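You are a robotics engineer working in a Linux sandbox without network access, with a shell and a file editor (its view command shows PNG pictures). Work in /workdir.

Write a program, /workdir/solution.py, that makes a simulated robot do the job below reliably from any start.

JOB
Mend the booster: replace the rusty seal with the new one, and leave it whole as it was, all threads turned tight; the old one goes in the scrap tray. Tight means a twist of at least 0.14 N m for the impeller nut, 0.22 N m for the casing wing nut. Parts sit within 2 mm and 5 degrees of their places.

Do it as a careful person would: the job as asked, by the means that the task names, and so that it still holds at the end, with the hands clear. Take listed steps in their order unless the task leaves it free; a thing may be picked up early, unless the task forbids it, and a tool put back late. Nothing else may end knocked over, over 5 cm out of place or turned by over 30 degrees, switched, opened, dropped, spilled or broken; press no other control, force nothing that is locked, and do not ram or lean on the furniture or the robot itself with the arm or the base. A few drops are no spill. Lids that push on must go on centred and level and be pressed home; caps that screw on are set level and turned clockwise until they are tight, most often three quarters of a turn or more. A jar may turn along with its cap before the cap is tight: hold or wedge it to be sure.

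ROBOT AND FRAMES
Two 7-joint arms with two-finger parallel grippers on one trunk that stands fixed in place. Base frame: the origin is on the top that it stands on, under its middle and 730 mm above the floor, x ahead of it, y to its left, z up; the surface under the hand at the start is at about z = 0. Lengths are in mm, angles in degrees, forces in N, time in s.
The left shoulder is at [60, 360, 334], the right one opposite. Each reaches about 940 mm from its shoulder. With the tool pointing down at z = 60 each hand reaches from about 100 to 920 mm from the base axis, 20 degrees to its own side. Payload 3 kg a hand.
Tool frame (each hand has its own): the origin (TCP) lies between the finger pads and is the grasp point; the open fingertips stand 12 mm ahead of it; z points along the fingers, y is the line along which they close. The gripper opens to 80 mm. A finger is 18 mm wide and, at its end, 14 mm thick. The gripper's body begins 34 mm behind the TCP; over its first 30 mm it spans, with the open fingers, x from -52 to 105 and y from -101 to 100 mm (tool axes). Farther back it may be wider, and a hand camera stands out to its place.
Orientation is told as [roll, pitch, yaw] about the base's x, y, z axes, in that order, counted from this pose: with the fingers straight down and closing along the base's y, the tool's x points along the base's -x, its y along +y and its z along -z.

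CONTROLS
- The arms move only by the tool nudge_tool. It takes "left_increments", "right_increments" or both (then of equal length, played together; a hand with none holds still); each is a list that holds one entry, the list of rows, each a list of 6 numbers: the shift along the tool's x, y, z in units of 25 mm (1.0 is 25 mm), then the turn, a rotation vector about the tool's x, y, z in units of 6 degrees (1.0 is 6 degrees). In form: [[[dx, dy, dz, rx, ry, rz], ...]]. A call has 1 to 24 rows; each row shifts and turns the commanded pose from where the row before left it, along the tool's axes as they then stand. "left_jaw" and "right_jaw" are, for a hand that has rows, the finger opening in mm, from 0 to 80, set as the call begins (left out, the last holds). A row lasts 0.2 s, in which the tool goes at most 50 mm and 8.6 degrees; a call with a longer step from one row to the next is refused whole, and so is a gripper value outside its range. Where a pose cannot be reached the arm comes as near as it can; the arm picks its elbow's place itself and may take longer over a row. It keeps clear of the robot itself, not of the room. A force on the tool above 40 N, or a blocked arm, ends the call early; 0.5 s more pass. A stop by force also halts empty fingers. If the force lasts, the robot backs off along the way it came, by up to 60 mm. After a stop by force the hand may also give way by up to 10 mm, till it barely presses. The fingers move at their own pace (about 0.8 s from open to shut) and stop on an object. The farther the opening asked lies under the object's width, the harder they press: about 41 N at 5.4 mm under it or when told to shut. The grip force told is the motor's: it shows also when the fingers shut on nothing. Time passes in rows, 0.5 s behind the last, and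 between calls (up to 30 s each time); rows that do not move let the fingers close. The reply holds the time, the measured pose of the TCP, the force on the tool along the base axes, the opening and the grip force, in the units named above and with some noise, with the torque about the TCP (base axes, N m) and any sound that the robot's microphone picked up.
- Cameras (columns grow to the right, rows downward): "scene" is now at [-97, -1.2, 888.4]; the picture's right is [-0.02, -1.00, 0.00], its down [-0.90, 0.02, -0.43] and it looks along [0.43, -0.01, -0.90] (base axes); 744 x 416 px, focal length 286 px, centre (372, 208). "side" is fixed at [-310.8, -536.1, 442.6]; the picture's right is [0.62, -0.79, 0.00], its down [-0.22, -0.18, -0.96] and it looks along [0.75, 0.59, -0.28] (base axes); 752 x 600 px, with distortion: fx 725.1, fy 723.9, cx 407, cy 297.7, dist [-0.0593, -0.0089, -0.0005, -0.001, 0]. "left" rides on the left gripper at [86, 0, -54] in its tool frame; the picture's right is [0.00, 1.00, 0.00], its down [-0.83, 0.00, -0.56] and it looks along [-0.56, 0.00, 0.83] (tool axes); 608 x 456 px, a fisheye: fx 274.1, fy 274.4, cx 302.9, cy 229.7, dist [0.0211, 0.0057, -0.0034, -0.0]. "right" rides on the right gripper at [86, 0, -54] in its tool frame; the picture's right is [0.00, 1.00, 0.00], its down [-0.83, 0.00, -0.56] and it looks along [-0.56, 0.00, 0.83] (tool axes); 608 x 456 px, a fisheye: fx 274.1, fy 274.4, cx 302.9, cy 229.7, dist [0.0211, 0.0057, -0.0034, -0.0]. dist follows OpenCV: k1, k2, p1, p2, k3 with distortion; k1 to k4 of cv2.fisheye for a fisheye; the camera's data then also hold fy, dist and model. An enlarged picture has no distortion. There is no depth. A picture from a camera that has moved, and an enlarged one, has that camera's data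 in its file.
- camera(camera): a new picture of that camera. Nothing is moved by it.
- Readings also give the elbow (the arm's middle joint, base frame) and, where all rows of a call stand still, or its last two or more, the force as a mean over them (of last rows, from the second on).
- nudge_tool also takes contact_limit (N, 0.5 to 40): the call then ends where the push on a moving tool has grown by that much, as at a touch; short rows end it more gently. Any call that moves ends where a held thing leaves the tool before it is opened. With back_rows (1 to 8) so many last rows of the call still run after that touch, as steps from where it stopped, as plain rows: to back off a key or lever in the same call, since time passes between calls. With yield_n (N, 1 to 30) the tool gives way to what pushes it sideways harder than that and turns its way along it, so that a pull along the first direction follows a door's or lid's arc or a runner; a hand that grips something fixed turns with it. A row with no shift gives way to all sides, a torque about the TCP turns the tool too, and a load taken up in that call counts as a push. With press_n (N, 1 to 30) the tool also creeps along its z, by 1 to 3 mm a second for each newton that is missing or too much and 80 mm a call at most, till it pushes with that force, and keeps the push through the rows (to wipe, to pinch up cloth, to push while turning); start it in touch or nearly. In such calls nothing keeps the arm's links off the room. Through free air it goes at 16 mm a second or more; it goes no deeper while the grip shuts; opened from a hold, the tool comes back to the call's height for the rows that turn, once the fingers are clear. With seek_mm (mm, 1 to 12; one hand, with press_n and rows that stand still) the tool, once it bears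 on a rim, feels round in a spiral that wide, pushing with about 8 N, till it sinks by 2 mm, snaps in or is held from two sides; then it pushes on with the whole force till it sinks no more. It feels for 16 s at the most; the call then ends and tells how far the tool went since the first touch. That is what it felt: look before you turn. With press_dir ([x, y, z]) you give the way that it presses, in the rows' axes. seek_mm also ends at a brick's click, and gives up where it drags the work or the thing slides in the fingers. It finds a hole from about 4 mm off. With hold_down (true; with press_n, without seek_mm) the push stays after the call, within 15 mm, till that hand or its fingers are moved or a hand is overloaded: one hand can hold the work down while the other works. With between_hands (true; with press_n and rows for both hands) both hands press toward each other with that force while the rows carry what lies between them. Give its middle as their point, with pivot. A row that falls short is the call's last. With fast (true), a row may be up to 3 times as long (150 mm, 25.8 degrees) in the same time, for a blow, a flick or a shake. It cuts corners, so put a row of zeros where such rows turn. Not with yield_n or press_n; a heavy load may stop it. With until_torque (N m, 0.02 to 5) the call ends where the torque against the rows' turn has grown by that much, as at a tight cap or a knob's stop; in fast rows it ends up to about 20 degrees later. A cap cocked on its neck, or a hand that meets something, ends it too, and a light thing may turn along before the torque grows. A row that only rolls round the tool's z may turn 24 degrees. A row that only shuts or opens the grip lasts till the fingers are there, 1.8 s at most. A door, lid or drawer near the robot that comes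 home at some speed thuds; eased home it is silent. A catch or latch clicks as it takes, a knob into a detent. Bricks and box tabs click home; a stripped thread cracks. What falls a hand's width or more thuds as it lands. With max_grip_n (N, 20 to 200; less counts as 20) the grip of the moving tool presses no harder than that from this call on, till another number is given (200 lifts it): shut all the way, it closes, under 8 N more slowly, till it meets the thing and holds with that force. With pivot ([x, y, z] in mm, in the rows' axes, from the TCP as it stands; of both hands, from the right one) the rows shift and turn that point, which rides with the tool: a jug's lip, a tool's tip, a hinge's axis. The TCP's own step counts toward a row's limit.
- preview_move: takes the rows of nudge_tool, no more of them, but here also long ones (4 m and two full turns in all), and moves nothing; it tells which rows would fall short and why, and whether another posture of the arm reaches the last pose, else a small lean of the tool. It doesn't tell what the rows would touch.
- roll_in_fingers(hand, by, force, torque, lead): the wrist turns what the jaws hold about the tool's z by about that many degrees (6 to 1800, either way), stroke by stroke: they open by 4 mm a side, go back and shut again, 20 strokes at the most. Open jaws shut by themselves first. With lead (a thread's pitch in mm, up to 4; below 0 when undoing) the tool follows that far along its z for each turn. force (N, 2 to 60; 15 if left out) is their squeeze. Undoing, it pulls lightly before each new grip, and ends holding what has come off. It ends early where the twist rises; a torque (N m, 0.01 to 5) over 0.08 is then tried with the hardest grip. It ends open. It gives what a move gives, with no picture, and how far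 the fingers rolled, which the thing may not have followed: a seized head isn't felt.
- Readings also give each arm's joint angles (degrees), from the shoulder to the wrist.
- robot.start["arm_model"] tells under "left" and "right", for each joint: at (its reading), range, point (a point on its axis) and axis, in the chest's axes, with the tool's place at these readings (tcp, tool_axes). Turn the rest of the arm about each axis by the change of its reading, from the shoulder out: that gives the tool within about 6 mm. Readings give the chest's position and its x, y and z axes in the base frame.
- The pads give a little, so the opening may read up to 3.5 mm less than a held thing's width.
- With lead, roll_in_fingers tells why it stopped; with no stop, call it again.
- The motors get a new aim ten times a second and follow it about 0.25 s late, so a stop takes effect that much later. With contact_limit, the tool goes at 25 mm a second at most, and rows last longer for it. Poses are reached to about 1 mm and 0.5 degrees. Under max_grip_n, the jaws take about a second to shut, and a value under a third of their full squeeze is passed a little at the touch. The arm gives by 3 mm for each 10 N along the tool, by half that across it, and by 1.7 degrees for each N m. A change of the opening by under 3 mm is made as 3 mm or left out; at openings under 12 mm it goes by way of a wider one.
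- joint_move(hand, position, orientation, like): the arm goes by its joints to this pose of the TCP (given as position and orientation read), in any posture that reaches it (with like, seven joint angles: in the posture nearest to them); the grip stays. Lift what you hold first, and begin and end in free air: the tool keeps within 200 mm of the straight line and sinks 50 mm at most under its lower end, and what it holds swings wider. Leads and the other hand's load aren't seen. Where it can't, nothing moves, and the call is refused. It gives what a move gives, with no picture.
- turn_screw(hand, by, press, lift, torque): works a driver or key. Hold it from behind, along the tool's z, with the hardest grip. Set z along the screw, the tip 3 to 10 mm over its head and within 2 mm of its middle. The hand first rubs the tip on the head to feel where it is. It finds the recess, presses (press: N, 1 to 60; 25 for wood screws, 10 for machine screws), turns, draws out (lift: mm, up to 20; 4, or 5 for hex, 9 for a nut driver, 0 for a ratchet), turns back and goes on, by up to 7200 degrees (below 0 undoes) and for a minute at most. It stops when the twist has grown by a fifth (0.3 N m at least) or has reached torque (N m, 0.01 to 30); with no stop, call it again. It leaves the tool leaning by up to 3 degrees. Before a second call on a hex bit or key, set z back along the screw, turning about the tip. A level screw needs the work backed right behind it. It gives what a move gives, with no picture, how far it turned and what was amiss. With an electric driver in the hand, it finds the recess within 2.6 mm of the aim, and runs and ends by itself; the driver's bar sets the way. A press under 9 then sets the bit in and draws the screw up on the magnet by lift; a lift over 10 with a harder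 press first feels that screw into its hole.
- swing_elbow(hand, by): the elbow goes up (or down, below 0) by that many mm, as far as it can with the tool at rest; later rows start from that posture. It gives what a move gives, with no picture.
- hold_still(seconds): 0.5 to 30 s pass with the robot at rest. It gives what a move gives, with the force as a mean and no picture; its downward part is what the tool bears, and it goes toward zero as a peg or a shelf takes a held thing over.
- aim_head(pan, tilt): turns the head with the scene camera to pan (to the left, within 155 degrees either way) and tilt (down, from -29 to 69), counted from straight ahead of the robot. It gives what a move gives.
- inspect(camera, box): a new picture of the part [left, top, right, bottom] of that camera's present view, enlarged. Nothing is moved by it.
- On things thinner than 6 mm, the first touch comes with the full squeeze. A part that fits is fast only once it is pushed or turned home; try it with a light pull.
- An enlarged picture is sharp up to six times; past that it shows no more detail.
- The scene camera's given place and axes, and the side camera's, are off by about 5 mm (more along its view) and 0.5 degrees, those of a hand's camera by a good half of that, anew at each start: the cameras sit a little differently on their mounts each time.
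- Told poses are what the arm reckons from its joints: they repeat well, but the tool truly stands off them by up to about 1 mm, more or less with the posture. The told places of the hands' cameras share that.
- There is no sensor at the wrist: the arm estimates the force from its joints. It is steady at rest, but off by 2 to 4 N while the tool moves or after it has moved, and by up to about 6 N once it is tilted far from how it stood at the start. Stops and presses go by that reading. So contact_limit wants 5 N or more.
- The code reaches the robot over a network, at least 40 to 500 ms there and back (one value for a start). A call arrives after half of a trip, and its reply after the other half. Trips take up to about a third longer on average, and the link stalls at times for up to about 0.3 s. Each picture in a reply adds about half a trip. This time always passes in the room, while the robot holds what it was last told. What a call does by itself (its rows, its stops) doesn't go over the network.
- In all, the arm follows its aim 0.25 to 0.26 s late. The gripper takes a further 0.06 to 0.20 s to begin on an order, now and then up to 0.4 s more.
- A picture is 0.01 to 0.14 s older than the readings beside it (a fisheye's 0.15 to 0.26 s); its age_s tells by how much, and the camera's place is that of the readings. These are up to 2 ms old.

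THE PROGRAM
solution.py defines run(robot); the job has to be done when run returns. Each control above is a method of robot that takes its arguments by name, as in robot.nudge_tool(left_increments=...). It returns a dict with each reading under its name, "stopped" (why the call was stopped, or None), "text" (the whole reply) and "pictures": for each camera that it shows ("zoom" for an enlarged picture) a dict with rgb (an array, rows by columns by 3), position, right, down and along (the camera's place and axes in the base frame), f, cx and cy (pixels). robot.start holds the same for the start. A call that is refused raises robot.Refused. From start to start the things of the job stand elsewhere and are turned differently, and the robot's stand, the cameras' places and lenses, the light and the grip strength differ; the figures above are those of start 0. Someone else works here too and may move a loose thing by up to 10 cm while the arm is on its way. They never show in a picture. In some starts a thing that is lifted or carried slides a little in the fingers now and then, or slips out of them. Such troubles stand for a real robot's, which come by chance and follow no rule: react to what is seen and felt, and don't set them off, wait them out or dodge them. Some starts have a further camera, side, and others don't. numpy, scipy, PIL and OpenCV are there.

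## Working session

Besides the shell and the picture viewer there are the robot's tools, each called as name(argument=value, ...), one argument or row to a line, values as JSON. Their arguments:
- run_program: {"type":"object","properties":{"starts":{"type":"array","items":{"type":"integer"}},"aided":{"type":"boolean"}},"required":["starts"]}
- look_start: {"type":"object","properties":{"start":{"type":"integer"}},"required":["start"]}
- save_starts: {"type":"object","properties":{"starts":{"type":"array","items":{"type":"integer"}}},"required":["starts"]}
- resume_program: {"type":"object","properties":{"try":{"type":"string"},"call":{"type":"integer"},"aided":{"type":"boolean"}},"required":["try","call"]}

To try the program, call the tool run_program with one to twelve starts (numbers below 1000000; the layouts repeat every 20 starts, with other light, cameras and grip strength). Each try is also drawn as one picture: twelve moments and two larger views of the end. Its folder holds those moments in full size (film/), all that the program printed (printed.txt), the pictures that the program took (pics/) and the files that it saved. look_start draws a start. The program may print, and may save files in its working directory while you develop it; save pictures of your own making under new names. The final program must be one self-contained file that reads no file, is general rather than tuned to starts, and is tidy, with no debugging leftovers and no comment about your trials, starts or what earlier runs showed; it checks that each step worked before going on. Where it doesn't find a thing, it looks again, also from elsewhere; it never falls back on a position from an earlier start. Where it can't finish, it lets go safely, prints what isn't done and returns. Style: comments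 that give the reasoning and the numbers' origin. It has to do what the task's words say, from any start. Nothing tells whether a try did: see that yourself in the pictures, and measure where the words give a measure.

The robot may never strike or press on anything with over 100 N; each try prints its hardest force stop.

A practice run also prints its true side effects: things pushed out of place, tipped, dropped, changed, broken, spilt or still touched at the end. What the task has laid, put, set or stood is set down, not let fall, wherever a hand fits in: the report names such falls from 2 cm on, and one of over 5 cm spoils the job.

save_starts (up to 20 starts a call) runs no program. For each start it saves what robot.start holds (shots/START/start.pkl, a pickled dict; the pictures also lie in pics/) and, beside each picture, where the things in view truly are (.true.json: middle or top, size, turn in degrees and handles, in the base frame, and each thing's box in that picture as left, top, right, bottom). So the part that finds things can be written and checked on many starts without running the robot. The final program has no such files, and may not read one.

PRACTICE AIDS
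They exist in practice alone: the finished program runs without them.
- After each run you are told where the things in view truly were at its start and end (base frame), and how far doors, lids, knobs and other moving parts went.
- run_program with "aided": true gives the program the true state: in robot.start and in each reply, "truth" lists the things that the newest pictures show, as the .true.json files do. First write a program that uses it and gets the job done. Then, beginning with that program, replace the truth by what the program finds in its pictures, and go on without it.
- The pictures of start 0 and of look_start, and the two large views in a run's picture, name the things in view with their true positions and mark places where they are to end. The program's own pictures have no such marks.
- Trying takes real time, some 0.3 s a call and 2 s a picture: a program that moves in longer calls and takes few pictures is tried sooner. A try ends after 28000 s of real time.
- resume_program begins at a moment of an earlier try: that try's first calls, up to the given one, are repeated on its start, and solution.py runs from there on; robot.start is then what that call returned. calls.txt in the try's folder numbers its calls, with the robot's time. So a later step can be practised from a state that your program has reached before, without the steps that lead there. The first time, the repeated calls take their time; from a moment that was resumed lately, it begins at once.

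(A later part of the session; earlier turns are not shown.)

run_program(
  starts=[541,542,543,544,545,546,547,548,549,550,551,552],
)

```text
start 541: the program ran to its end; ended at 1564 s after 938 calls; force stops 0; side effects: none; picture: runs/097_start541/film.png
truly, at the start (base frame, mm): new seal middle [380.0, -133.0, 8.0], turned 30.0 degrees; blue booster casing middle [293.0, -10.0, 116.0], turned -90.0 degrees; impeller nut middle [305.0, -10.0, 125.0], turned -90.0 degrees; casing wing nut middle [305.0, 48.0, 137.0], turned -90.0 degrees; casing wing nut middle [305.0, -68.0, 137.0], turned -90.0 degrees; scrap tray top [285.0, -210.0, 4.0], turned -90.0 degrees; booster pump leaflet middle [581.0, 29.0, 133.0], turned -96.0 degrees; cream cooling fan middle [425.0, -635.0, 10.0], turned -90.0 degrees; yellow pole coil middle [314.0, -614.0, 20.0], turned 0.0 degrees; scrap tray middle [285.0, -210.0, 13.0], turned -90.0 degrees; red pole coil middle [246.0, -614.0, 20.0], turned -5.0 degrees; yellow pole coil middle [314.0, -676.0, 20.0], turned 5.0 degrees
truly, at the end (base frame, mm): new seal middle [305.0, -10.0, 90.0], turned -15.0 degrees; blue booster casing middle [293.0, -10.0, 116.0], turned -90.0 degrees; impeller nut middle [305.0, -10.0, 125.0], turned -50.0 degrees; casing wing nut middle [305.0, 48.0, 137.0], turned -10.0 degrees; casing wing nut middle [305.0, -68.0, 137.0], turned 20.0 degrees; rusty seal middle [285.0, -208.0, 12.0], turned -1.0 degrees; scrap tray top [285.0, -210.0, 4.0], turned -90.0 degrees; scrap tray middle [285.0, -210.0, 13.0], turned -90.0 degrees; booster pump leaflet middle [581.0, 29.0, 133.0], turned -96.0 degrees
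The booster is mended.

start 542: the program ran to its end; ended at 1638 s after 996 calls; force stops 1, the hardest at 42 N; side effects: none; picture: runs/097_start542/film.png
truly, at the start (base frame, mm): new seal middle [169.0, 206.0, 8.0], turned 99.0 degrees; blue booster casing middle [293.0, 40.0, 116.0], turned -90.0 degrees; impeller nut middle [305.0, 40.0, 125.0], turned -90.0 degrees; casing wing nut middle [305.0, 98.0, 137.0], turned -90.0 degrees; casing wing nut middle [305.0, -18.0, 137.0], turned -90.0 degrees; scrap tray top [285.0, -160.0, 4.0], turned -90.0 degrees; booster pump leaflet middle [586.0, -82.0, 133.0], turned -85.0 degrees
truly, at the end (base frame, mm): new seal middle [305.0, 40.0, 90.0], turned 57.0 degrees; blue booster casing middle [294.0, 40.0, 116.0], turned -90.0 degrees; impeller nut middle [305.0, 40.0, 125.0], turned 67.0 degrees; casing wing nut middle [305.0, 98.0, 137.0], turned -13.0 degrees; casing wing nut middle [305.0, -18.0, 137.0], turned 22.0 degrees; rusty seal middle [296.0, -161.0, 12.0], turned -150.0 degrees; scrap tray top [285.0, -160.0, 4.0], turned -90.0 degrees; scrap tray middle [285.0, -160.0, 13.0], turned -90.0 degrees; booster pump leaflet middle [586.0, -82.0, 133.0], turned -85.0 degrees
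Trying again: the arm was stopped on its way (out of reach).
Trying again: the impeller nut slipped out of the fingers.
Trying again: the left wing nut slipped out of the fingers.
The booster is mended.

start 543: the program ran to its end; ended at 1528 s after 934 calls; force stops 0; side effects: none; picture: runs/097_start543/film.png
truly, at the start (base frame, mm): new seal middle [279.0, 171.0, 8.0], turned 50.0 degrees; blue booster casing middle [243.0, -10.0, 116.0], turned -90.0 degrees; impeller nut middle [255.0, -10.0, 125.0], turned -90.0 degrees; casing wing nut middle [255.0, 48.0, 137.0], turned -90.0 degrees; casing wing nut middle [255.0, -68.0, 137.0], turned -90.0 degrees; scrap tray top [235.0, -210.0, 4.0], turned -90.0 degrees; booster pump leaflet middle [495.0, 82.0, 133.0], turned -110.0 degrees; scrap tray middle [235.0, -210.0, 13.0], turned -90.0 degrees
truly, at the end (base frame, mm): new seal middle [255.0, -10.0, 90.0], turned 21.0 degrees; blue booster casing middle [243.0, -10.0, 116.0], turned -90.0 degrees; impeller nut middle [255.0, -10.0, 125.0], turned 71.0 degrees; casing wing nut middle [255.0, 48.0, 137.0], turned -4.0 degrees; casing wing nut middle [255.0, -68.0, 137.0], turned 26.0 degrees; rusty seal middle [247.0, -209.0, 12.0], turned 15.0 degrees; scrap tray top [235.0, -210.0, 4.0], turned -90.0 degrees; scrap tray middle [235.0, -210.0, 13.0], turned -90.0 degrees; booster pump leaflet middle [495.0, 82.0, 133.0], turned -110.0 degrees
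The booster is mended.

start 544: the program ran to its end; ended at 1475 s after 982 calls; force stops 0; side effects: none; picture: runs/097_start544/film.png
truly, at the start (base frame, mm): new seal middle [143.0, 265.0, 8.0], turned 28.0 degrees; blue booster casing middle [293.0, 40.0, 116.0], turned -90.0 degrees; impeller nut middle [305.0, 40.0, 125.0], turned -90.0 degrees; casing wing nut middle [305.0, 98.0, 137.0], turned -90.0 degrees; casing wing nut middle [305.0, -18.0, 137.0], turned -90.0 degrees; scrap tray top [285.0, -160.0, 4.0], turned -90.0 degrees; booster pump leaflet middle [545.0, 5.0, 133.0], turned -95.0 degrees; scrap tray middle [285.0, -160.0, 13.0], turned -90.0 degrees
truly, at the end (base frame, mm): new seal middle [305.0, 40.0, 90.0], turned 6.0 degrees; blue booster casing middle [293.0, 40.0, 116.0], turned -90.0 degrees; casing wing nut middle [305.0, 98.0, 137.0], turned -6.0 degrees; casing wing nut middle [305.0, -18.0, 137.0], turned 23.0 degrees; rusty seal middle [295.0, -160.0, 12.0], turned -149.0 degrees; scrap tray top [285.0, -160.0, 4.0], turned -90.0 degrees; scrap tray middle [285.0, -160.0, 13.0], turned -90.0 degrees; booster pump leaflet middle [545.0, 5.0, 133.0], turned -95.0 degrees
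The booster is mended.

start 545: the program ran to its end; ended at 1491 s after 950 calls; force stops 0; side effects: none; picture: runs/097_start545/film.png
truly, at the start (base frame, mm): new seal middle [183.0, 200.0, 8.0], turned 169.0 degrees; blue booster casing middle [243.0, 90.0, 116.0], turned -90.0 degrees; impeller nut middle [255.0, 90.0, 125.0], turned -90.0 degrees; casing wing nut middle [255.0, 148.0, 137.0], turned -90.0 degrees; casing wing nut middle [255.0, 32.0, 137.0], turned -90.0 degrees; scrap tray top [303.0, -55.0, 4.0], turned 18.0 degrees; booster pump leaflet middle [527.0, 169.0, 133.0], turned -82.0 degrees; scrap tray middle [303.0, -55.0, 13.0], turned 18.0 degrees
truly, at the end (base frame, mm): new seal middle [255.0, 90.0, 90.0], turned -87.0 degrees; blue booster casing middle [243.0, 90.0, 116.0], turned -90.0 degrees; impeller nut middle [255.0, 90.0, 125.0], turned 73.0 degrees; casing wing nut middle [255.0, 148.0, 137.0], turned -8.0 degrees; casing wing nut middle [255.0, 32.0, 137.0], turned 44.0 degrees; rusty seal middle [304.0, -56.0, 12.0], turned -88.0 degrees; scrap tray top [303.0, -55.0, 4.0], turned 18.0 degrees; scrap tray middle [303.0, -55.0, 13.0], turned 18.0 degrees; booster pump leaflet middle [527.0, 169.0, 133.0], turned -82.0 degrees
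The booster is mended.

start 546: the program ran to its end; ended at 1498 s after 936 calls; force stops 0; side effects: none; picture: runs/097_start546/film.png
truly, at the start (base frame, mm): new seal middle [276.0, 75.0, 8.0], turned 51.0 degrees; blue booster casing middle [293.0, -60.0, 116.0], turned -90.0 degrees; impeller nut middle [305.0, -60.0, 125.0], turned -90.0 degrees; casing wing nut middle [305.0, -2.0, 137.0], turned -90.0 degrees; casing wing nut middle [305.0, -118.0, 137.0], turned -90.0 degrees; scrap tray top [188.0, -80.0, 4.0], turned 82.0 degrees; booster pump leaflet middle [596.0, 4.0, 133.0], turned -90.0 degrees
truly, at the end (base frame, mm): new seal middle [305.0, -60.0, 90.0], turned -10.0 degrees; blue booster casing middle [293.0, -60.0, 116.0], turned -90.0 degrees; impeller nut middle [305.0, -60.0, 125.0], turned 63.0 degrees; casing wing nut middle [305.0, -2.0, 137.0], turned -44.0 degrees; casing wing nut middle [305.0, -118.0, 137.0], turned 15.0 degrees; rusty seal middle [188.0, -79.0, 12.0], turned -39.0 degrees; scrap tray top [188.0, -80.0, 4.0], turned 82.0 degrees; scrap tray middle [188.0, -80.0, 13.0], turned 82.0 degrees
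Trying again: the casing has slid in the fingers.
The booster is mended.

start 547: the program ran to its end; ended at 1577 s after 1093 calls; force stops 0; side effects: none; picture: runs/097_start547/film.png
truly, at the start (base frame, mm): new seal middle [116.0, 212.0, 8.0], turned -98.0 degrees; blue booster casing middle [194.0, 90.0, 116.0], turned -90.0 degrees; casing wing nut middle [205.0, 148.0, 137.0], turned -90.0 degrees; casing wing nut middle [205.0, 32.0, 137.0], turned -90.0 degrees; scrap tray top [208.0, -55.0, 4.0], turned -126.0 degrees; booster pump leaflet middle [483.0, -28.0, 133.0], turned -93.0 degrees
truly, at the end (base frame, mm): new seal middle [205.0, 90.0, 90.0], turned -103.0 degrees; blue booster casing middle [193.0, 90.0, 116.0], turned -90.0 degrees; casing wing nut middle [205.0, 148.0, 137.0], turned -2.0 degrees; casing wing nut middle [205.0, 32.0, 137.0], turned 35.0 degrees; rusty seal middle [209.0, -55.0, 12.0], turned -68.0 degrees; scrap tray top [208.0, -55.0, 4.0], turned -126.0 degrees; scrap tray middle [208.0, -55.0, 13.0], turned -126.0 degrees; booster pump leaflet middle [483.0, -28.0, 133.0], turned -93.0 degrees
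The booster is mended.

start 548: the program ran to its end; ended at 1514 s after 920 calls; force stops 0; side effects: none; picture: runs/097_start548/film.png
truly, at the start (base frame, mm): new seal middle [146.0, -10.0, 8.0], turned 149.0 degrees; blue booster casing middle [293.0, 40.0, 116.0], turned -90.0 degrees; impeller nut middle [305.0, 40.0, 125.0], turned -90.0 degrees; casing wing nut middle [305.0, 98.0, 137.0], turned -90.0 degrees; casing wing nut middle [305.0, -18.0, 137.0], turned -90.0 degrees; scrap tray top [327.0, -103.0, 4.0], turned 70.0 degrees; booster pump leaflet middle [584.0, 97.0, 133.0], turned -83.0 degrees; scrap tray middle [327.0, -103.0, 13.0], turned 70.0 degrees
truly, at the end (base frame, mm): new seal middle [305.0, 40.0, 90.0], turned 103.0 degrees; blue booster casing middle [293.0, 40.0, 116.0], turned -90.0 degrees; impeller nut middle [305.0, 40.0, 125.0], turned 64.0 degrees; casing wing nut middle [305.0, 98.0, 137.0], turned -22.0 degrees; casing wing nut middle [305.0, -18.0, 137.0], turned 40.0 degrees; rusty seal middle [327.0, -102.0, 12.0], turned -96.0 degrees; scrap tray top [327.0, -103.0, 4.0], turned 70.0 degrees; scrap tray middle [327.0, -103.0, 13.0], turned 70.0 degrees; booster pump leaflet middle [584.0, 97.0, 133.0], turned -83.0 degrees
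The booster is mended.

start 549: the program ran to its end; ended at 1423 s after 938 calls; force stops 0; side effects: none; picture: runs/097_start549/film.png
truly, at the start (base frame, mm): new seal middle [253.0, 170.0, 8.0], turned -162.0 degrees; blue booster casing middle [243.0, 40.0, 116.0], turned -90.0 degrees; impeller nut middle [255.0, 40.0, 125.0], turned -90.0 degrees; casing wing nut middle [255.0, 98.0, 137.0], turned -90.0 degrees; casing wing nut middle [255.0, -18.0, 137.0], turned -90.0 degrees; scrap tray top [253.0, -102.0, 4.0], turned 93.0 degrees; booster pump leaflet middle [546.0, -22.0, 133.0], turned -89.0 degrees
truly, at the end (base frame, mm): new seal middle [255.0, 40.0, 90.0], turned 161.0 degrees; blue booster casing middle [243.0, 40.0, 116.0], turned -91.0 degrees; impeller nut middle [255.0, 40.0, 125.0], turned 75.0 degrees; casing wing nut middle [255.0, 98.0, 137.0], turned -56.0 degrees; casing wing nut middle [255.0, -18.0, 137.0], turned -52.0 degrees; rusty seal middle [253.0, -101.0, 12.0], turned -88.0 degrees; scrap tray top [253.0, -102.0, 4.0], turned 93.0 degrees; scrap tray middle [253.0, -102.0, 13.0], turned 93.0 degrees; booster pump leaflet middle [546.0, -22.0, 133.0], turned -89.0 degrees
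The booster is mended.

start 550: the program ran to its end; ended at 1638 s after 955 calls; force stops 0; side effects: none; picture: runs/097_start550/film.png
truly, at the start (base frame, mm): new seal middle [125.0, 119.0, 8.0], turned -32.0 degrees; blue booster casing middle [243.0, -10.0, 116.0], turned -90.0 degrees; impeller nut middle [255.0, -10.0, 125.0], turned -90.0 degrees; casing wing nut middle [255.0, 48.0, 137.0], turned -90.0 degrees; casing wing nut middle [255.0, -68.0, 137.0], turned -90.0 degrees; scrap tray top [258.0, -160.0, 4.0], turned -36.0 degrees; booster pump leaflet middle [494.0, -46.0, 133.0], turned -83.0 degrees
truly, at the end (base frame, mm): new seal middle [255.0, -10.0, 90.0], turned -72.0 degrees; blue booster casing middle [243.0, -10.0, 116.0], turned -90.0 degrees; impeller nut middle [255.0, -10.0, 125.0], turned 62.0 degrees; casing wing nut middle [255.0, 48.0, 137.0], turned -143.0 degrees; casing wing nut middle [255.0, -68.0, 137.0], turned 22.0 degrees; rusty seal middle [258.0, -159.0, 12.0], turned 54.0 degrees; scrap tray top [258.0, -160.0, 4.0], turned -36.0 degrees; scrap tray middle [258.0, -160.0, 13.0], turned -36.0 degrees; booster pump leaflet middle [494.0, -46.0, 133.0], turned -83.0 degrees
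The booster is mended.

start 551: the program ran to its end; ended at 1492 s after 904 calls; force stops 0; side effects: none; picture: runs/097_start551/film.png
truly, at the start (base frame, mm): new seal middle [138.0, -4.0, 8.0], turned 173.0 degrees; blue booster casing middle [293.0, 40.0, 116.0], turned -90.0 degrees; impeller nut middle [305.0, 40.0, 125.0], turned -90.0 degrees; casing wing nut middle [305.0, 98.0, 137.0], turned -90.0 degrees; casing wing nut middle [305.0, -18.0, 137.0], turned -90.0 degrees; scrap tray top [256.0, -85.0, 4.0], turned -173.0 degrees; booster pump leaflet middle [503.0, -89.0, 133.0], turned -92.0 degrees
truly, at the end (base frame, mm): new seal middle [305.0, 40.0, 90.0], turned 99.0 degrees; blue booster casing middle [294.0, 40.0, 116.0], turned -90.0 degrees; impeller nut middle [305.0, 40.0, 125.0], turned 66.0 degrees; casing wing nut middle [305.0, 98.0, 137.0], turned 167.0 degrees; casing wing nut middle [305.0, -18.0, 137.0], turned 38.0 degrees; rusty seal middle [257.0, -84.0, 12.0], turned -82.0 degrees; scrap tray top [256.0, -85.0, 4.0], turned -173.0 degrees; scrap tray middle [256.0, -85.0, 13.0], turned -173.0 degrees; booster pump leaflet middle [503.0, -89.0, 133.0], turned -92.0 degrees
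The booster is mended.

start 552: the program ran to its end; ended at 1615 s after 1206 calls; force stops 0; side effects: none; picture: runs/097_start552/film.png
truly, at the start (base frame, mm): new seal middle [105.0, 128.0, 8.0], turned -45.0 degrees; blue booster casing middle [243.0, 90.0, 116.0], turned -90.0 degrees; casing wing nut middle [255.0, 148.0, 137.0], turned -90.0 degrees; casing wing nut middle [255.0, 32.0, 137.0], turned -90.0 degrees; scrap tray top [238.0, -51.0, 4.0], turned 12.0 degrees; booster pump leaflet middle [465.0, -4.0, 133.0], turned -84.0 degrees
truly, at the end (base frame, mm): new seal middle [255.0, 90.0, 90.0], turned -87.0 degrees; blue booster casing middle [244.0, 90.0, 116.0], turned -90.0 degrees; impeller nut middle [255.0, 90.0, 125.0], turned 83.0 degrees; casing wing nut middle [255.0, 148.0, 137.0], turned -179.0 degrees; casing wing nut middle [255.0, 32.0, 137.0], turned 51.0 degrees; rusty seal middle [239.0, -51.0, 12.0], turned -77.0 degrees; scrap tray top [238.0, -51.0, 4.0], turned 12.0 degrees; scrap tray middle [238.0, -51.0, 13.0], turned 12.0 degrees; booster pump leaflet middle [465.0, -4.0, 133.0], turned -84.0 degrees
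Trying again: the impeller has slid in the fingers.
Trying again: the casing slipped out of the fingers.
The booster is mended.
```

```bash
cd /workdir; cat src/30_vision.py src/50_coarse.py
```

```text
# ------------------------------------------------------------------ pictures

BENCH = np.array([330.0, 0.0, 0.0])  # middle of the area that both arms can work in


class View:
    """A picture with its camera.

    `error` is the camera's shift and turn in its own axes, `wood` the bench's tint in that camera.
    """

    def __init__(self, picture, error=np.zeros(6), wood=None):
        self.picture, self.wood = picture, wood
        self.rgb = np.asarray(picture['rgb'], np.float32)
        self.tensors, self.paints = {}, {}
        self.correct(error)

    def correct(self, error):
        told = np.array([self.picture[key] for key in ('right', 'down', 'along')], float).T
        self.place = np.array(self.picture['position'], float) + told @ error[:3]
        self.axes = told @ Rotation.from_rotvec(error[3:], degrees=True).as_matrix()

    def project(self, points):
        x, y, z = np.moveaxis((np.asarray(points, float) - self.place) @ self.axes, -1, 0)
        lens = self.picture
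        if lens.get('model') == 'fisheye':
            off = np.maximum(np.hypot(x, y), 1e-9)
            angle = np.arctan2(off, z)
            scale = angle * np.polyval([*lens['dist'][::-1], 1.0], angle ** 2) / off
        else:
            scale = 1 / np.maximum(z, 1e-3)
        return np.stack([lens['cx'] + lens['f'] * x * scale,
                         lens['cy'] + lens.get('fy', lens['f']) * y * scale], -1)

    def scale(self, point):
        """Pixels per mm at a point."""
        ends = self.project([point, point + self.axes[:, 0]])
        return float(np.linalg.norm(ends[1] - ends[0]))

    def edges(self, blur):
        """Colour structure tensor, scaled so that a step of n grey levels gives n squared."""
        blur = round(max(blur, 0.8), 1)
        if blur not in self.tensors:
            soft = cv2.GaussianBlur(self.rgb, (0, 0), blur)
            gain = math.sqrt(2 * math.pi * (blur ** 2 + 1)) / 8  # Sobel's weights add up to 8
            dx, dy = (cv2.Sobel(soft, cv2.CV_32F, i, 1 - i) * gain for i in (1, 0))
            self.tensors[blur] = np.dstack([(dx * dx).mean(2), (dx * dy).mean(2), (dy * dy).mean(2)])
        return self.tensors[blur]

    def contrast(self, pixels, normals, blur):
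        """Edge strength across and along the given normals."""
        xx, xy, yy = np.moveaxis(sample(self.edges(blur), pixels), -1, 0)
        nx, ny = normals[..., 0], normals[..., 1]
        across = np.maximum(xx * nx * nx + 2 * xy * nx * ny + yy * ny * ny, 0)
        return np.sqrt(across), np.sqrt(np.maximum(xx + yy - across, 0))

    def tints(self):
        """log(R/B), log(R/G) and log brightness: shade changes only the last."""
        logs = np.log(cv2.GaussianBlur(self.rgb, (0, 0), 0.7) + 8)
        return np.dstack([logs[..., 0] - logs[..., 2], logs[..., 0] - logs[..., 1], logs.mean(2)])

    def learn_wood(self):
        """Take the wood's tint from a wide view, in which most of the bench is bare."""
        pixels = self.project(BENCH + grid(330, 10))
        pixels = pixels[((pixels > 0) & (pixels < self.rgb.shape[1::-1])).all(1)]
        tints = sample(self.tints(), pixels[None])[0]
        self.wood = np.median(tints[tints[:, 0] > np.percentile(tints[:, 0], 40)], axis=0)

    def paint(self, colour):
        """A map from 0 to 1 of one colour, judged against the wood so that the cast drops out."""
        if not self.paints:
            warm, ruddy, light = np.moveaxis(self.tints() - self.wood, -1, 0)

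            def ramp(values, start, end):
                return np.clip((values - start) / (end - start), 0, 1)

            # Against wood, log(R/B) is -1.4 on the pump, -0.35 on grey and white and +0.6 on brass;
            # log(R/G) is +0.4 on rust and +1 on the tray.
            blue, red = ramp(warm, -0.7, -1.1), ramp(ruddy, 0.35, 0.65)
            grey = ramp(warm, -0.1, -0.25) * (1 - blue)
            brass = ramp(warm, 0.2, 0.45) * (1 - red)
            self.paints = {'blue': blue, 'red': red, 'grey': grey, 'brass': brass,
                           'white': grey * ramp(light, 0.1, 0.35), 'steel': grey * ramp(light, -0.9, -0.4),
                           'rust': (red + brass) * ramp(ruddy, 0.8, 0.65),
                           'wood': (1 - blue) * (1 - red) * (1 - grey) * (1 - brass)}
        return self.paints[colour]

    def outline(self, strokes):
        """Middles and normals in the picture of short 3-D strokes [..., 2, 3]."""
        ends = self.project(strokes)
        course = ends[..., 1, :] - ends[..., 0, :]
        course /= np.maximum(np.linalg.norm(course, axis=-1, keepdims=True), 1e-9)
        return ends.mean(-2), course[..., ::-1] * [1, -1]


def meeting_point(views, points):
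    """The point nearest to the lines of sight from each view to its point."""
    rays = [(point - view.place) / np.linalg.norm(point - view.place) for view, point in zip(views, points)]
    across = [np.eye(3) - np.outer(ray, ray) for ray in rays]
    return np.linalg.solve(sum(across), sum(each @ point for each, point in zip(across, points)))


def sample(image, pixels):
    pixels = np.clip(pixels, -9, 9999).astype(np.float32)
    return cv2.remap(image, pixels[..., 0], pixels[..., 1], cv2.INTER_LINEAR)


def circle(radius, z, centre=(0.0, 0.0), count=None, arc=(0, 360)):
    """A level circle, or an arc of it, as short strokes."""
    count = count or int(min(16 + 2 * radius, 56) * (arc[1] - arc[0]) / 360)
    angles = np.radians(arc[0] + (np.arange(count)[:, None] + [0.45, 0.55]) * (arc[1] - arc[0]) / count)
    return np.stack([centre[0] + radius * np.cos(angles), centre[1] + radius * np.sin(angles),
                     np.full(angles.shape, float(z))], -1)


def line(start, end, count):
    shares = (np.arange(count)[:, None, None] + np.array([0.45, 0.55])[:, None]) / count
    return np.array(start, float) + shares * (np.array(end, float) - start)


def polygon(corners, count):
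    return np.concatenate([line(corners[i - 1], corner, count) for i, corner in enumerate(corners)])


def rectangle(half_x, half_y, z, count):
    return polygon([(half_x, half_y, z), (-half_x, half_y, z), (-half_x, -half_y, z),
                    (half_x, -half_y, z)], count)


def attitude(where):
    """Axes of a part at [x, y, z, yaw, tilt about base x, tilt about base y]."""
    return Rotation.from_rotvec([where[4], where[5], 0.0], degrees=True).as_matrix() @ spin(where[3])


def lying(foot, axes):
    """The `where` of a part with these axes."""
    slope = math.degrees(math.acos(np.clip(axes[2, 2], -1, 1)))
    tilt = slope * spin(bearing((0, 0), axes[:, 2]))[:2, 1]
    return np.array([*foot, bearing((0, 0), attitude([0, 0, 0, 0, *tilt]).T @ axes[:, 0]), *tilt])


def placed(strokes, where):
    return strokes @ attitude(where).T + where[:3]


def match(view, strokes, reach, blur=1.0):
    """For each stroke the nearest edge within `reach` pixels: its place, normal and weight."""
    middles, normals = view.outline(strokes)
    steps = np.arange(-reach - 0.5, reach + 0.6, 0.5)
    pixels = middles[:, None] + steps[:, None] * normals[:, None]
    across, along = view.contrast(pixels, normals[:, None], blur)
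    before, here, after = across[:, :-2], across[:, 1:-1], across[:, 2:]
    # An edge peaks across the stroke and runs within 27 degrees of it; under 5 levels it is grain.
    peak = (here >= before) & (here > after) & (here > 5) & (here > 2 * along[:, 1:-1])
    merit = peak * here / (here + 15) * np.exp(-0.5 * (steps[1:-1] / reach) ** 2)
    rows, best = np.arange(len(merit)), merit.argmax(1)
    a, b, c = before[rows, best], here[rows, best], after[rows, best]
    shift = steps[1:-1][best] + 0.25 * (a - c) / np.minimum(a - 2 * b + c, -1e-6) * peak[rows, best]
    return middles + shift[:, None] * normals, normals, peak[rows, best] * b / (b + 15)


def misfit(view, strokes, matched):
    found, normals, weights = matched
    return weights * ((view.project(strokes.mean(1)) - found) * normals).sum(1)


def refine(view, strokes, where, freedom):
    """Pull an outline onto the picture's edges.

    Each row of `freedom` is a change of `where` that is to be expected. Returns the pose and the
    share of the outline that lies on an edge.
    """
    def edges_near(there, reach, pixels):
        return match(view, placed(strokes, there), max(reach * view.scale(where[:3]), pixels))

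    def misfits(guess):
        return np.append(misfit(view, placed(strokes, where + guess @ freedom), matched), 0.5 * guess)

    amounts = np.zeros(len(freedom))
    for reach in (1.2, 0.8, 0.5, 0.35):  # mm
        matched = edges_near(where + amounts @ freedom, reach, 1.5)
        amounts = least_squares(misfits, amounts, loss='soft_l1', f_scale=0.5, max_nfev=12).x
    best = where + amounts @ freedom
    return best, float((edges_near(best, 0.3, 1.0)[2] > 0).mean())


def evidence(view, strokes):
    """The share of an outline that lies on edges, among the strokes of its worst direction.

    Counted over all of them, any straight edge would pass for a ring seen from the side.
    """
    _, normals, weights = match(view, strokes, max(0.4 * view.scale(strokes[0, 0]), 1.0))
    directions = [spin(angle)[:2, 0] for angle in range(0, 180, 15)]
    return min(np.average(weights > 0, weights=(normals @ direction) ** 2) for direction in directions)


def agreement(view, strokes, shifts, blur):
    """How well an outline lies on the picture's edges when moved by each shift; `blur` is in mm."""
    middles, normals = strokes.mean(1), view.outline(strokes)[1]
    scale, scores = view.scale(middles.mean(0)), []
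    for some in np.array_split(shifts, 1 + len(shifts) // 4000):  # cv2.remap takes only so many
        across, along = view.contrast(view.project(middles + some[:, None]), normals, blur * scale)
        # Past 20 grey levels an edge counts little more, so that glints don't outvote the outline.
        scores.append((across / (across + 20) - 0.7 * along / (along + 20)).mean(1))
    return np.concatenate(scores)


def search(view, strokes, starts, shifts, blur):
    """The best score of an outline at any start pose moved by any shift, and that pose."""
    scores = np.array([agreement(view, placed(strokes, where), shifts, blur) for where in starts])
    start, shift = np.unravel_index(scores.argmax(), scores.shape)
    return scores.max(), starts[start] + np.append(shifts[shift], [0, 0, 0])


def probe(view, patches, yaws, places):
    """Coarse search by colour. `patches` holds (strokes, colour map) pairs that should agree.

    Returns the product of the patches' mean values at the best place, and that pose.
    """
    best = (-1.0, None)
    for yaw in yaws:
        scores = np.ones(len(places))
        for strokes, image in patches:
            points = strokes.mean(1) @ spin(yaw).T
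            scores *= np.concatenate([sample(image, view.project(points + some[:, None])).mean(1)
                                      for some in np.array_split(places, 1 + len(places) // 4000)])
        if scores.max() > best[0]:
            best = (float(scores.max()), np.array([*places[scores.argmax()], yaw, 0, 0]))
    return best


def grid(reach, step):
    """Level shifts that fill a disc."""
    ticks = np.arange(-math.floor(reach / step), math.floor(reach / step) + 1) * step
    x, y = np.meshgrid(ticks, ticks)
    return np.stack([x, y, 0 * x], -1)[np.hypot(x, y) <= reach]


def calibrate(views, strokes, where):
    """The hand camera's mounting error and a fixed part's pose, from views all round that part."""
    def unpack(values):
        for view in views:
            view.correct(values[:6])
        return where + [values[6], values[7], 0, values[8], 0, 0]

    expected = np.array([3, 3, 5, 0.3, 0.3, 0.3, 9, 9, 9])  # the mount's stated tolerance
    values = np.zeros(9)
    for reach in (12.0, 2.0, 0.0, 0.0):
        here = unpack(values)
        matches = []
        for view in views:
            # At first the views disagree by millimetres, so each finds the part on its own.
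            own = here
            if reach:
                own = search(view, strokes, [here], grid(reach, 0.5), 0.5)[1]
                own = refine(view, strokes, own, np.diag([1, 1, 2, 1, 0, 0])[:4])[0]
            matches.append(match(view, placed(strokes, own), max(0.4 * view.scale(here[:3]), 1.5)))

        def misfits(guess):
            outline = placed(strokes, unpack(guess))
            return np.concatenate([guess / expected]
                                  + [misfit(v, outline, m) for v, m in zip(views, matches)])

        values = least_squares(misfits, values, loss='soft_l1', f_scale=0.5, max_nfev=25).x
    shares = [(m[2] > 0).mean() for m in matches]
    return values[:6], unpack(values), shares


class HandCamera:
    """The camera on a hand, with what has been learnt about it."""

    def __init__(self, robot, arm):
        self.robot, self.arm = robot, arm
        self.lens = robot.start['pictures'][arm.side]
        self.mount = {key: arm.axes.T @ self.lens[key] for key in ('right', 'down', 'along')}
        self.offset = arm.axes.T @ (self.lens['position'] - arm.position)
        self.error, self.wood = np.zeros(6), None

    def learn_wood(self):
        view = View(self.robot.camera(camera=self.arm.side)['pictures'][self.arm.side])
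        view.learn_wood()
        self.wood = view.wood

    def look(self, point, radius):
        """An enlarged picture of what lies within `radius` of a point."""
        now = {key: self.arm.axes @ axis for key, axis in self.mount.items()}
        now['position'] = self.arm.position + self.arm.axes @ self.offset
        whole = View({**self.lens, **now}, self.error)
        size = np.array(whole.rgb.shape[1::-1], float)
        half = min(self.lens['f'] * radius / np.linalg.norm(point[:3] - whole.place), size[1] / 2)
        middle = np.clip(whole.project(point[:3]), half, size - half)
        reply = self.robot.inspect(camera=self.arm.side, box=np.append(middle - half, middle + half).tolist())
        return View(reply['pictures']['zoom'], self.error, self.wood)
# ------------------------------------------------------------------ the big things

SPOTTED = 0.5  # a thing in plain view scores 0.7 or more


def leaflet_rim(margin):
    """The leaflet's face, 420 x 306 mm, leaning back 30 degrees; its origin is the middle of its foot."""
    slope = np.array([0.5, 0.0, 0.866])
    low, high, side = -margin * slope, (306 + margin) * slope, np.array([0, 210.0 + margin, 0])
    return polygon([low - side, low + side, high + side, high - side], 9)


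def spot_pump(view):
    blue = view.paint('blue')
    patches = [(circle(32, 114), blue), (circle(18, 124), blue), (circle(52, 114), 1 - 0.7 * blue)]
    return probe(view, patches, [0], BENCH + grid(380, 5))


def spot_leaflet(view):
    white = view.paint('white')
    patches = [(leaflet_rim(-12), white), (leaflet_rim(-70), white), (leaflet_rim(20), 1 - white)]
    where = probe(view, patches, range(-60, 61, 6), BENCH + grid(380, 15))[1]
    patches = [(leaflet_rim(-4), white), (leaflet_rim(6), 1 - white)]
    return probe(view, patches, where[3] + np.arange(-6, 7), where[:3] + grid(30, 2))


def spot_tray(view, around=BENCH, reach=380):
    """A red patch of about its size first, then its rim, which is 4.5 wide round a floor of 100 x 80."""
    red = view.paint('red')
    patches = [(rectangle(50, 40, 15, 6), red), (rectangle(25, 20, 4, 2), red),
               (rectangle(64, 54, 15, 6), 1 - 0.8 * red)]
    where = probe(view, patches, range(0, 180, 15), around + grid(reach, 8))[1]
    patches = [(rectangle(52.5, 42.5, 25, 12), red), (rectangle(58, 48, 25, 12), 1 - 0.8 * red)]
    return probe(view, patches, where[3] + np.arange(-30, 31, 2), where[:3] + grid(14, 1))


def spot_seal(view):
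    """Only a first guess: a grey dot of its size with wood all round."""
    return probe(view, [(circle(9, 12), view.paint('grey')), (circle(23, 8), view.paint('wood'))],
                 [0], BENCH + grid(380, 3))


def spot_walls(view):
    """The x and y at which the bench ends, ahead and on the left: where no 50 mm of wood are seen."""
    x, y = np.meshgrid(np.arange(100, 1000, 5.0), np.arange(-500, 1000, 5.0))
    wood = sample(view.paint('wood'), view.project(np.dstack([x, y, 0 * x]))) > 0.5
    wood = cv2.morphologyEx(wood.astype(np.uint8), cv2.MORPH_OPEN, np.ones((10, 10), np.uint8)) > 0
    return np.array([x[wood].max(), y[wood].max()])
```

run_program(
  starts=[553,554,555,556,557,558,559,560,561,562,563,564],
)

```text
start 553: the program ran to its end; ended at 1552 s after 928 calls; force stops 0; side effects: none; picture: runs/098_start553/film.png
truly, at the start (base frame, mm): new seal middle [240.0, 118.0, 8.0], turned -117.0 degrees; closed pump impeller middle [255.0, -10.0, 113.0], turned -90.0 degrees; blue booster casing middle [243.0, -10.0, 116.0], turned -90.0 degrees; impeller nut middle [255.0, -10.0, 125.0], turned -90.0 degrees; casing wing nut middle [255.0, 48.0, 137.0], turned -90.0 degrees; casing wing nut middle [255.0, -68.0, 137.0], turned -90.0 degrees; scrap tray top [279.0, -159.0, 4.0], turned 53.0 degrees; booster pump leaflet middle [528.0, -110.0, 133.0], turned -91.0 degrees; scrap tray middle [279.0, -159.0, 13.0], turned 53.0 degrees
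truly, at the end (base frame, mm): new seal middle [255.0, -10.0, 90.0], turned -168.0 degrees; closed pump impeller middle [255.0, -10.0, 113.0], turned -92.0 degrees; blue booster casing middle [244.0, -10.0, 116.0], turned -90.0 degrees; impeller nut middle [255.0, -10.0, 125.0], turned 73.0 degrees; casing wing nut middle [255.0, 48.0, 137.0], turned -5.0 degrees; casing wing nut middle [255.0, -68.0, 137.0], turned 26.0 degrees; rusty seal middle [294.0, -157.0, 12.0], turned -68.0 degrees; scrap tray top [279.0, -159.0, 4.0], turned 53.0 degrees; scrap tray middle [279.0, -159.0, 13.0], turned 53.0 degrees; booster pump leaflet middle [528.0, -110.0, 133.0], turned -91.0 degrees
The booster is mended.

start 554: the program ran to its end; ended at 1625 s after 983 calls; force stops 2, the hardest at 40 N; side effects: none; picture: runs/098_start554/film.png
truly, at the start (base frame, mm): new seal middle [428.0, 175.0, 8.0], turned -164.0 degrees; blue booster casing middle [293.0, 90.0, 116.0], turned -90.0 degrees; impeller nut middle [305.0, 90.0, 125.0], turned -90.0 degrees; casing wing nut middle [305.0, 148.0, 137.0], turned -90.0 degrees; casing wing nut middle [305.0, 32.0, 137.0], turned -90.0 degrees; scrap tray top [324.0, -66.0, 4.0], turned -126.0 degrees; booster pump leaflet middle [596.0, 168.0, 133.0], turned -97.0 degrees
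truly, at the end (base frame, mm): new seal middle [305.0, 90.0, 90.0], turned -78.0 degrees; blue booster casing middle [293.0, 90.0, 116.0], turned -90.0 degrees; impeller nut middle [305.0, 90.0, 125.0], turned -141.0 degrees; casing wing nut middle [305.0, 148.0, 137.0], turned -11.0 degrees; casing wing nut middle [305.0, 32.0, 137.0], turned 34.0 degrees; rusty seal middle [325.0, -66.0, 12.0], turned -94.0 degrees; scrap tray top [324.0, -66.0, 4.0], turned -126.0 degrees; scrap tray middle [324.0, -66.0, 13.0], turned -126.0 degrees; booster pump leaflet middle [596.0, 168.0, 133.0], turned -97.0 degrees
Trying again: the casing has slid in the fingers.
The booster is mended.

start 555: the program ran to its end; ended at 1538 s after 950 calls; force stops 0; side effects: none; picture: runs/098_start555/film.png
truly, at the start (base frame, mm): new seal middle [82.0, 62.0, 8.0], turned 88.0 degrees; blue booster casing middle [293.0, 40.0, 116.0], turned -90.0 degrees; impeller nut middle [305.0, 40.0, 125.0], turned -90.0 degrees; casing wing nut middle [305.0, 98.0, 137.0], turned -90.0 degrees; casing wing nut middle [305.0, -18.0, 137.0], turned -90.0 degrees; scrap tray top [271.0, -99.0, 4.0], turned -144.0 degrees; booster pump leaflet middle [488.0, 70.0, 133.0], turned -92.0 degrees
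truly, at the end (base frame, mm): new seal middle [305.0, 40.0, 90.0], turned -36.0 degrees; blue booster casing middle [294.0, 40.0, 116.0], turned -90.0 degrees; impeller nut middle [305.0, 40.0, 125.0], turned 64.0 degrees; casing wing nut middle [305.0, 98.0, 137.0], turned -21.0 degrees; casing wing nut middle [305.0, -18.0, 137.0], turned 32.0 degrees; rusty seal middle [272.0, -98.0, 12.0], turned -82.0 degrees; scrap tray top [271.0, -99.0, 4.0], turned -144.0 degrees; scrap tray middle [271.0, -99.0, 13.0], turned -144.0 degrees; booster pump leaflet middle [488.0, 70.0, 133.0], turned -92.0 degrees
The booster is mended.

start 556: the program ran to its end; ended at 1366 s after 898 calls; force stops 1, the hardest at 40 N; side effects: none; picture: runs/098_start556/film.png
truly, at the start (base frame, mm): new seal middle [313.0, 282.0, 8.0], turned 51.0 degrees; blue booster casing middle [293.0, 140.0, 116.0], turned -90.0 degrees; impeller nut middle [305.0, 140.0, 125.0], turned -90.0 degrees; casing wing nut middle [305.0, 198.0, 137.0], turned -90.0 degrees; casing wing nut middle [305.0, 82.0, 137.0], turned -90.0 degrees; scrap tray top [273.0, 2.0, 4.0], turned -11.0 degrees; booster pump leaflet middle [551.0, 156.0, 133.0], turned -75.0 degrees; scrap tray middle [273.0, 2.0, 13.0], turned -11.0 degrees
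truly, at the end (base frame, mm): new seal middle [305.0, 140.0, 90.0], turned 26.0 degrees; blue booster casing middle [293.0, 140.0, 116.0], turned -90.0 degrees; impeller nut middle [305.0, 140.0, 125.0], turned 76.0 degrees; casing wing nut middle [305.0, 198.0, 137.0], turned -2.0 degrees; casing wing nut middle [305.0, 82.0, 137.0], turned 40.0 degrees; rusty seal middle [274.0, 2.0, 12.0], turned -71.0 degrees; scrap tray top [273.0, 2.0, 4.0], turned -11.0 degrees; scrap tray middle [273.0, 2.0, 13.0], turned -11.0 degrees; booster pump leaflet middle [551.0, 156.0, 133.0], turned -75.0 degrees
The booster is mended.

start 557: the program ran to its end; ended at 1412 s after 938 calls; force stops 0; side effects: none; picture: runs/098_start557/film.png
truly, at the start (base frame, mm): new seal middle [423.0, -110.0, 8.0], turned -15.0 degrees; closed pump impeller middle [305.0, -10.0, 113.0], turned -90.0 degrees; blue booster casing middle [293.0, -10.0, 116.0], turned -90.0 degrees; impeller nut middle [305.0, -10.0, 125.0], turned -90.0 degrees; casing wing nut middle [305.0, 48.0, 137.0], turned -90.0 degrees; casing wing nut middle [305.0, -68.0, 137.0], turned -90.0 degrees; scrap tray top [316.0, -159.0, 4.0], turned -130.0 degrees; booster pump leaflet middle [595.0, 47.0, 133.0], turned -82.0 degrees
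truly, at the end (base frame, mm): new seal middle [305.0, -10.0, 90.0], turned 68.0 degrees; closed pump impeller middle [305.0, -10.0, 113.0], turned -92.0 degrees; blue booster casing middle [294.0, -10.0, 116.0], turned -90.0 degrees; impeller nut middle [305.0, -10.0, 125.0], turned 67.0 degrees; casing wing nut middle [305.0, 48.0, 137.0], turned -17.0 degrees; casing wing nut middle [305.0, -68.0, 137.0], turned 24.0 degrees; rusty seal middle [318.0, -159.0, 12.0], turned -101.0 degrees; scrap tray top [316.0, -159.0, 4.0], turned -130.0 degrees; scrap tray middle [316.0, -159.0, 13.0], turned -130.0 degrees; booster pump leaflet middle [595.0, 47.0, 133.0], turned -82.0 degrees
The booster is mended.

start 558: the program ran to its end; ended at 1696 s after 1007 calls; force stops 0; side effects: none; picture: runs/098_start558/film.png
truly, at the start (base frame, mm): new seal middle [103.0, 55.0, 8.0], turned 4.0 degrees; blue booster casing middle [243.0, -10.0, 116.0], turned -90.0 degrees; casing wing nut middle [255.0, 48.0, 137.0], turned -90.0 degrees; casing wing nut middle [255.0, -68.0, 137.0], turned -90.0 degrees; scrap tray top [235.0, -210.0, 4.0], turned -90.0 degrees; booster pump leaflet middle [538.0, -27.0, 133.0], turned -82.0 degrees; cream cooling fan middle [375.0, -635.0, 10.0], turned -90.0 degrees
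truly, at the end (base frame, mm): new seal middle [255.0, -10.0, 90.0], turned -89.0 degrees; blue booster casing middle [243.0, -10.0, 116.0], turned -90.0 degrees; impeller nut middle [255.0, -10.0, 125.0], turned 71.0 degrees; casing wing nut middle [255.0, 48.0, 137.0], turned -35.0 degrees; casing wing nut middle [255.0, -68.0, 137.0], turned 24.0 degrees; rusty seal middle [247.0, -210.0, 12.0], turned 2.0 degrees; scrap tray top [235.0, -210.0, 4.0], turned -90.0 degrees; scrap tray middle [235.0, -210.0, 13.0], turned -90.0 degrees; booster pump leaflet middle [538.0, -27.0, 133.0], turned -82.0 degrees
Trying again: the casing slipped out of the fingers.
The booster is mended.

start 559: the program ran to its end; ended at 1551 s after 972 calls; force stops 0; side effects: none; picture: runs/098_start559/film.png
truly, at the start (base frame, mm): new seal middle [406.0, 152.0, 8.0], turned -45.0 degrees; blue booster casing middle [294.0, 40.0, 116.0], turned -90.0 degrees; impeller nut middle [305.0, 40.0, 125.0], turned -90.0 degrees; casing wing nut middle [305.0, 98.0, 137.0], turned -90.0 degrees; casing wing nut middle [305.0, -18.0, 137.0], turned -90.0 degrees; scrap tray top [339.0, -108.0, 4.0], turned 69.0 degrees; booster pump leaflet middle [563.0, 102.0, 133.0], turned -96.0 degrees; scrap tray middle [339.0, -108.0, 13.0], turned 69.0 degrees
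truly, at the end (base frame, mm): new seal middle [305.0, 40.0, 90.0], turned 34.0 degrees; blue booster casing middle [294.0, 40.0, 116.0], turned -90.0 degrees; impeller nut middle [305.0, 40.0, 125.0], turned -61.0 degrees; casing wing nut middle [305.0, 98.0, 137.0], turned -30.0 degrees; casing wing nut middle [305.0, -18.0, 137.0], turned 34.0 degrees; rusty seal middle [339.0, -108.0, 12.0], turned -96.0 degrees; scrap tray top [339.0, -108.0, 4.0], turned 69.0 degrees; scrap tray middle [339.0, -108.0, 13.0], turned 69.0 degrees; booster pump leaflet middle [563.0, 102.0, 133.0], turned -96.0 degrees
Trying again: the impeller nut has slid in the fingers.
Trying again: the impeller nut slipped out of the fingers.
The booster is mended.

start 560: the program ran to its end; ended at 1556 s after 989 calls; force stops 0; side effects: none; picture: runs/098_start560/film.png
truly, at the start (base frame, mm): new seal middle [329.0, 146.0, 8.0], turned -34.0 degrees; closed pump impeller middle [305.0, 40.0, 113.0], turned -90.0 degrees; blue booster casing middle [293.0, 40.0, 116.0], turned -90.0 degrees; impeller nut middle [305.0, 40.0, 125.0], turned -90.0 degrees; casing wing nut middle [305.0, 98.0, 137.0], turned -90.0 degrees; casing wing nut middle [305.0, -18.0, 137.0], turned -90.0 degrees; scrap tray top [281.0, -105.0, 4.0], turned 35.0 degrees; booster pump leaflet middle [537.0, 45.0, 133.0], turned -99.0 degrees; scrap tray middle [281.0, -105.0, 13.0], turned 35.0 degrees
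truly, at the end (base frame, mm): new seal middle [305.0, 40.0, 90.0], turned 167.0 degrees; closed pump impeller middle [305.0, 40.0, 113.0], turned -94.0 degrees; blue booster casing middle [293.0, 40.0, 116.0], turned -90.0 degrees; impeller nut middle [305.0, 40.0, 125.0], turned 64.0 degrees; casing wing nut middle [305.0, 98.0, 137.0], turned -14.0 degrees; casing wing nut middle [305.0, -18.0, 137.0], turned 39.0 degrees; rusty seal middle [282.0, -106.0, 12.0], turned -84.0 degrees; scrap tray top [281.0, -105.0, 4.0], turned 35.0 degrees; scrap tray middle [281.0, -105.0, 13.0], turned 35.0 degrees; booster pump leaflet middle [537.0, 45.0, 133.0], turned -99.0 degrees
Trying again: the casing has slid in the fingers.
The booster is mended.

start 561: the program ran to its end; ended at 1567 s after 926 calls; force stops 0; side effects: none; picture: runs/098_start561/film.png
truly, at the start (base frame, mm): new seal middle [380.0, -133.0, 8.0], turned 30.0 degrees; closed pump impeller middle [305.0, -10.0, 113.0], turned -90.0 degrees; blue booster casing middle [293.0, -10.0, 116.0], turned -90.0 degrees; impeller nut middle [305.0, -10.0, 125.0], turned -90.0 degrees; casing wing nut middle [305.0, 48.0, 137.0], turned -90.0 degrees; casing wing nut middle [305.0, -68.0, 137.0], turned -90.0 degrees; scrap tray top [285.0, -210.0, 4.0], turned -90.0 degrees; booster pump leaflet middle [581.0, 29.0, 133.0], turned -96.0 degrees
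truly, at the end (base frame, mm): new seal middle [305.0, -10.0, 90.0], turned -3.0 degrees; closed pump impeller middle [305.0, -10.0, 113.0], turned -94.0 degrees; blue booster casing middle [293.0, -10.0, 116.0], turned -90.0 degrees; impeller nut middle [305.0, -10.0, 125.0], turned 62.0 degrees; casing wing nut middle [305.0, 48.0, 137.0], turned -17.0 degrees; casing wing nut middle [305.0, -68.0, 137.0], turned 26.0 degrees; rusty seal middle [288.0, -211.0, 12.0], turned -8.0 degrees; scrap tray top [285.0, -210.0, 4.0], turned -90.0 degrees; scrap tray middle [285.0, -210.0, 13.0], turned -90.0 degrees; booster pump leaflet middle [581.0, 29.0, 133.0], turned -96.0 degrees
The booster is mended.

start 562: the program ran to its end; ended at 1520 s after 996 calls; force stops 0; side effects: none; picture: runs/098_start562/film.png
truly, at the start (base frame, mm): new seal middle [169.0, 206.0, 8.0], turned 99.0 degrees; blue booster casing middle [293.0, 40.0, 116.0], turned -90.0 degrees; impeller nut middle [305.0, 40.0, 125.0], turned -90.0 degrees; casing wing nut middle [305.0, 98.0, 137.0], turned -90.0 degrees; casing wing nut middle [305.0, -18.0, 137.0], turned -90.0 degrees; scrap tray top [285.0, -160.0, 4.0], turned -90.0 degrees; booster pump leaflet middle [586.0, -82.0, 133.0], turned -85.0 degrees
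truly, at the end (base frame, mm): new seal middle [305.0, 40.0, 90.0], turned 57.0 degrees; blue booster casing middle [293.0, 40.0, 116.0], turned -90.0 degrees; impeller nut middle [305.0, 40.0, 125.0], turned 73.0 degrees; casing wing nut middle [305.0, 98.0, 137.0], turned -36.0 degrees; casing wing nut middle [305.0, -18.0, 137.0], turned 27.0 degrees; rusty seal middle [297.0, -161.0, 12.0], turned -150.0 degrees; scrap tray top [285.0, -160.0, 4.0], turned -90.0 degrees; scrap tray middle [285.0, -160.0, 13.0], turned -90.0 degrees; booster pump leaflet middle [586.0, -82.0, 133.0], turned -85.0 degrees
The booster is mended.

start 563: the program ran to its end; ended at 1657 s after 906 calls; force stops 0; side effects: none; picture: runs/098_start563/film.png
truly, at the start (base frame, mm): new seal middle [279.0, 171.0, 8.0], turned 50.0 degrees; blue booster casing middle [243.0, -10.0, 116.0], turned -90.0 degrees; impeller nut middle [255.0, -10.0, 125.0], turned -90.0 degrees; casing wing nut middle [255.0, 48.0, 137.0], turned -90.0 degrees; casing wing nut middle [255.0, -68.0, 137.0], turned -90.0 degrees; scrap tray top [235.0, -210.0, 4.0], turned -90.0 degrees; booster pump leaflet middle [495.0, 82.0, 133.0], turned -110.0 degrees
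truly, at the end (base frame, mm): new seal middle [255.0, -10.0, 90.0], turned 20.0 degrees; blue booster casing middle [243.0, -10.0, 116.0], turned -90.0 degrees; impeller nut middle [255.0, -10.0, 125.0], turned 69.0 degrees; casing wing nut middle [255.0, 48.0, 137.0], turned -11.0 degrees; casing wing nut middle [255.0, -68.0, 137.0], turned 23.0 degrees; rusty seal middle [237.0, -207.0, 12.0], turned 45.0 degrees; scrap tray top [235.0, -210.0, 4.0], turned -90.0 degrees; scrap tray middle [235.0, -210.0, 13.0], turned -90.0 degrees; booster pump leaflet middle [495.0, 82.0, 133.0], turned -110.0 degrees
The booster is mended.

start 564: the program ran to its end; ended at 1588 s after 981 calls; force stops 0; side effects: none; picture: runs/098_start564/film.png
truly, at the start (base frame, mm): new seal middle [143.0, 265.0, 8.0], turned 28.0 degrees; blue booster casing middle [293.0, 40.0, 116.0], turned -90.0 degrees; casing wing nut middle [305.0, 98.0, 137.0], turned -90.0 degrees; casing wing nut middle [305.0, -18.0, 137.0], turned -90.0 degrees; scrap tray top [285.0, -160.0, 4.0], turned -90.0 degrees; booster pump leaflet middle [545.0, 5.0, 133.0], turned -95.0 degrees
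truly, at the end (base frame, mm): new seal middle [305.0, 40.0, 90.0], turned -1.0 degrees; blue booster casing middle [293.0, 40.0, 116.0], turned -90.0 degrees; casing wing nut middle [305.0, 98.0, 137.0], turned 0.0 degrees; casing wing nut middle [305.0, -18.0, 137.0], turned 27.0 degrees; rusty seal middle [297.0, -159.0, 12.0], turned -150.0 degrees; scrap tray top [285.0, -160.0, 4.0], turned -90.0 degrees; scrap tray middle [285.0, -160.0, 13.0], turned -90.0 degrees; booster pump leaflet middle [545.0, 5.0, 133.0], turned -95.0 degrees
The booster is mended.
```

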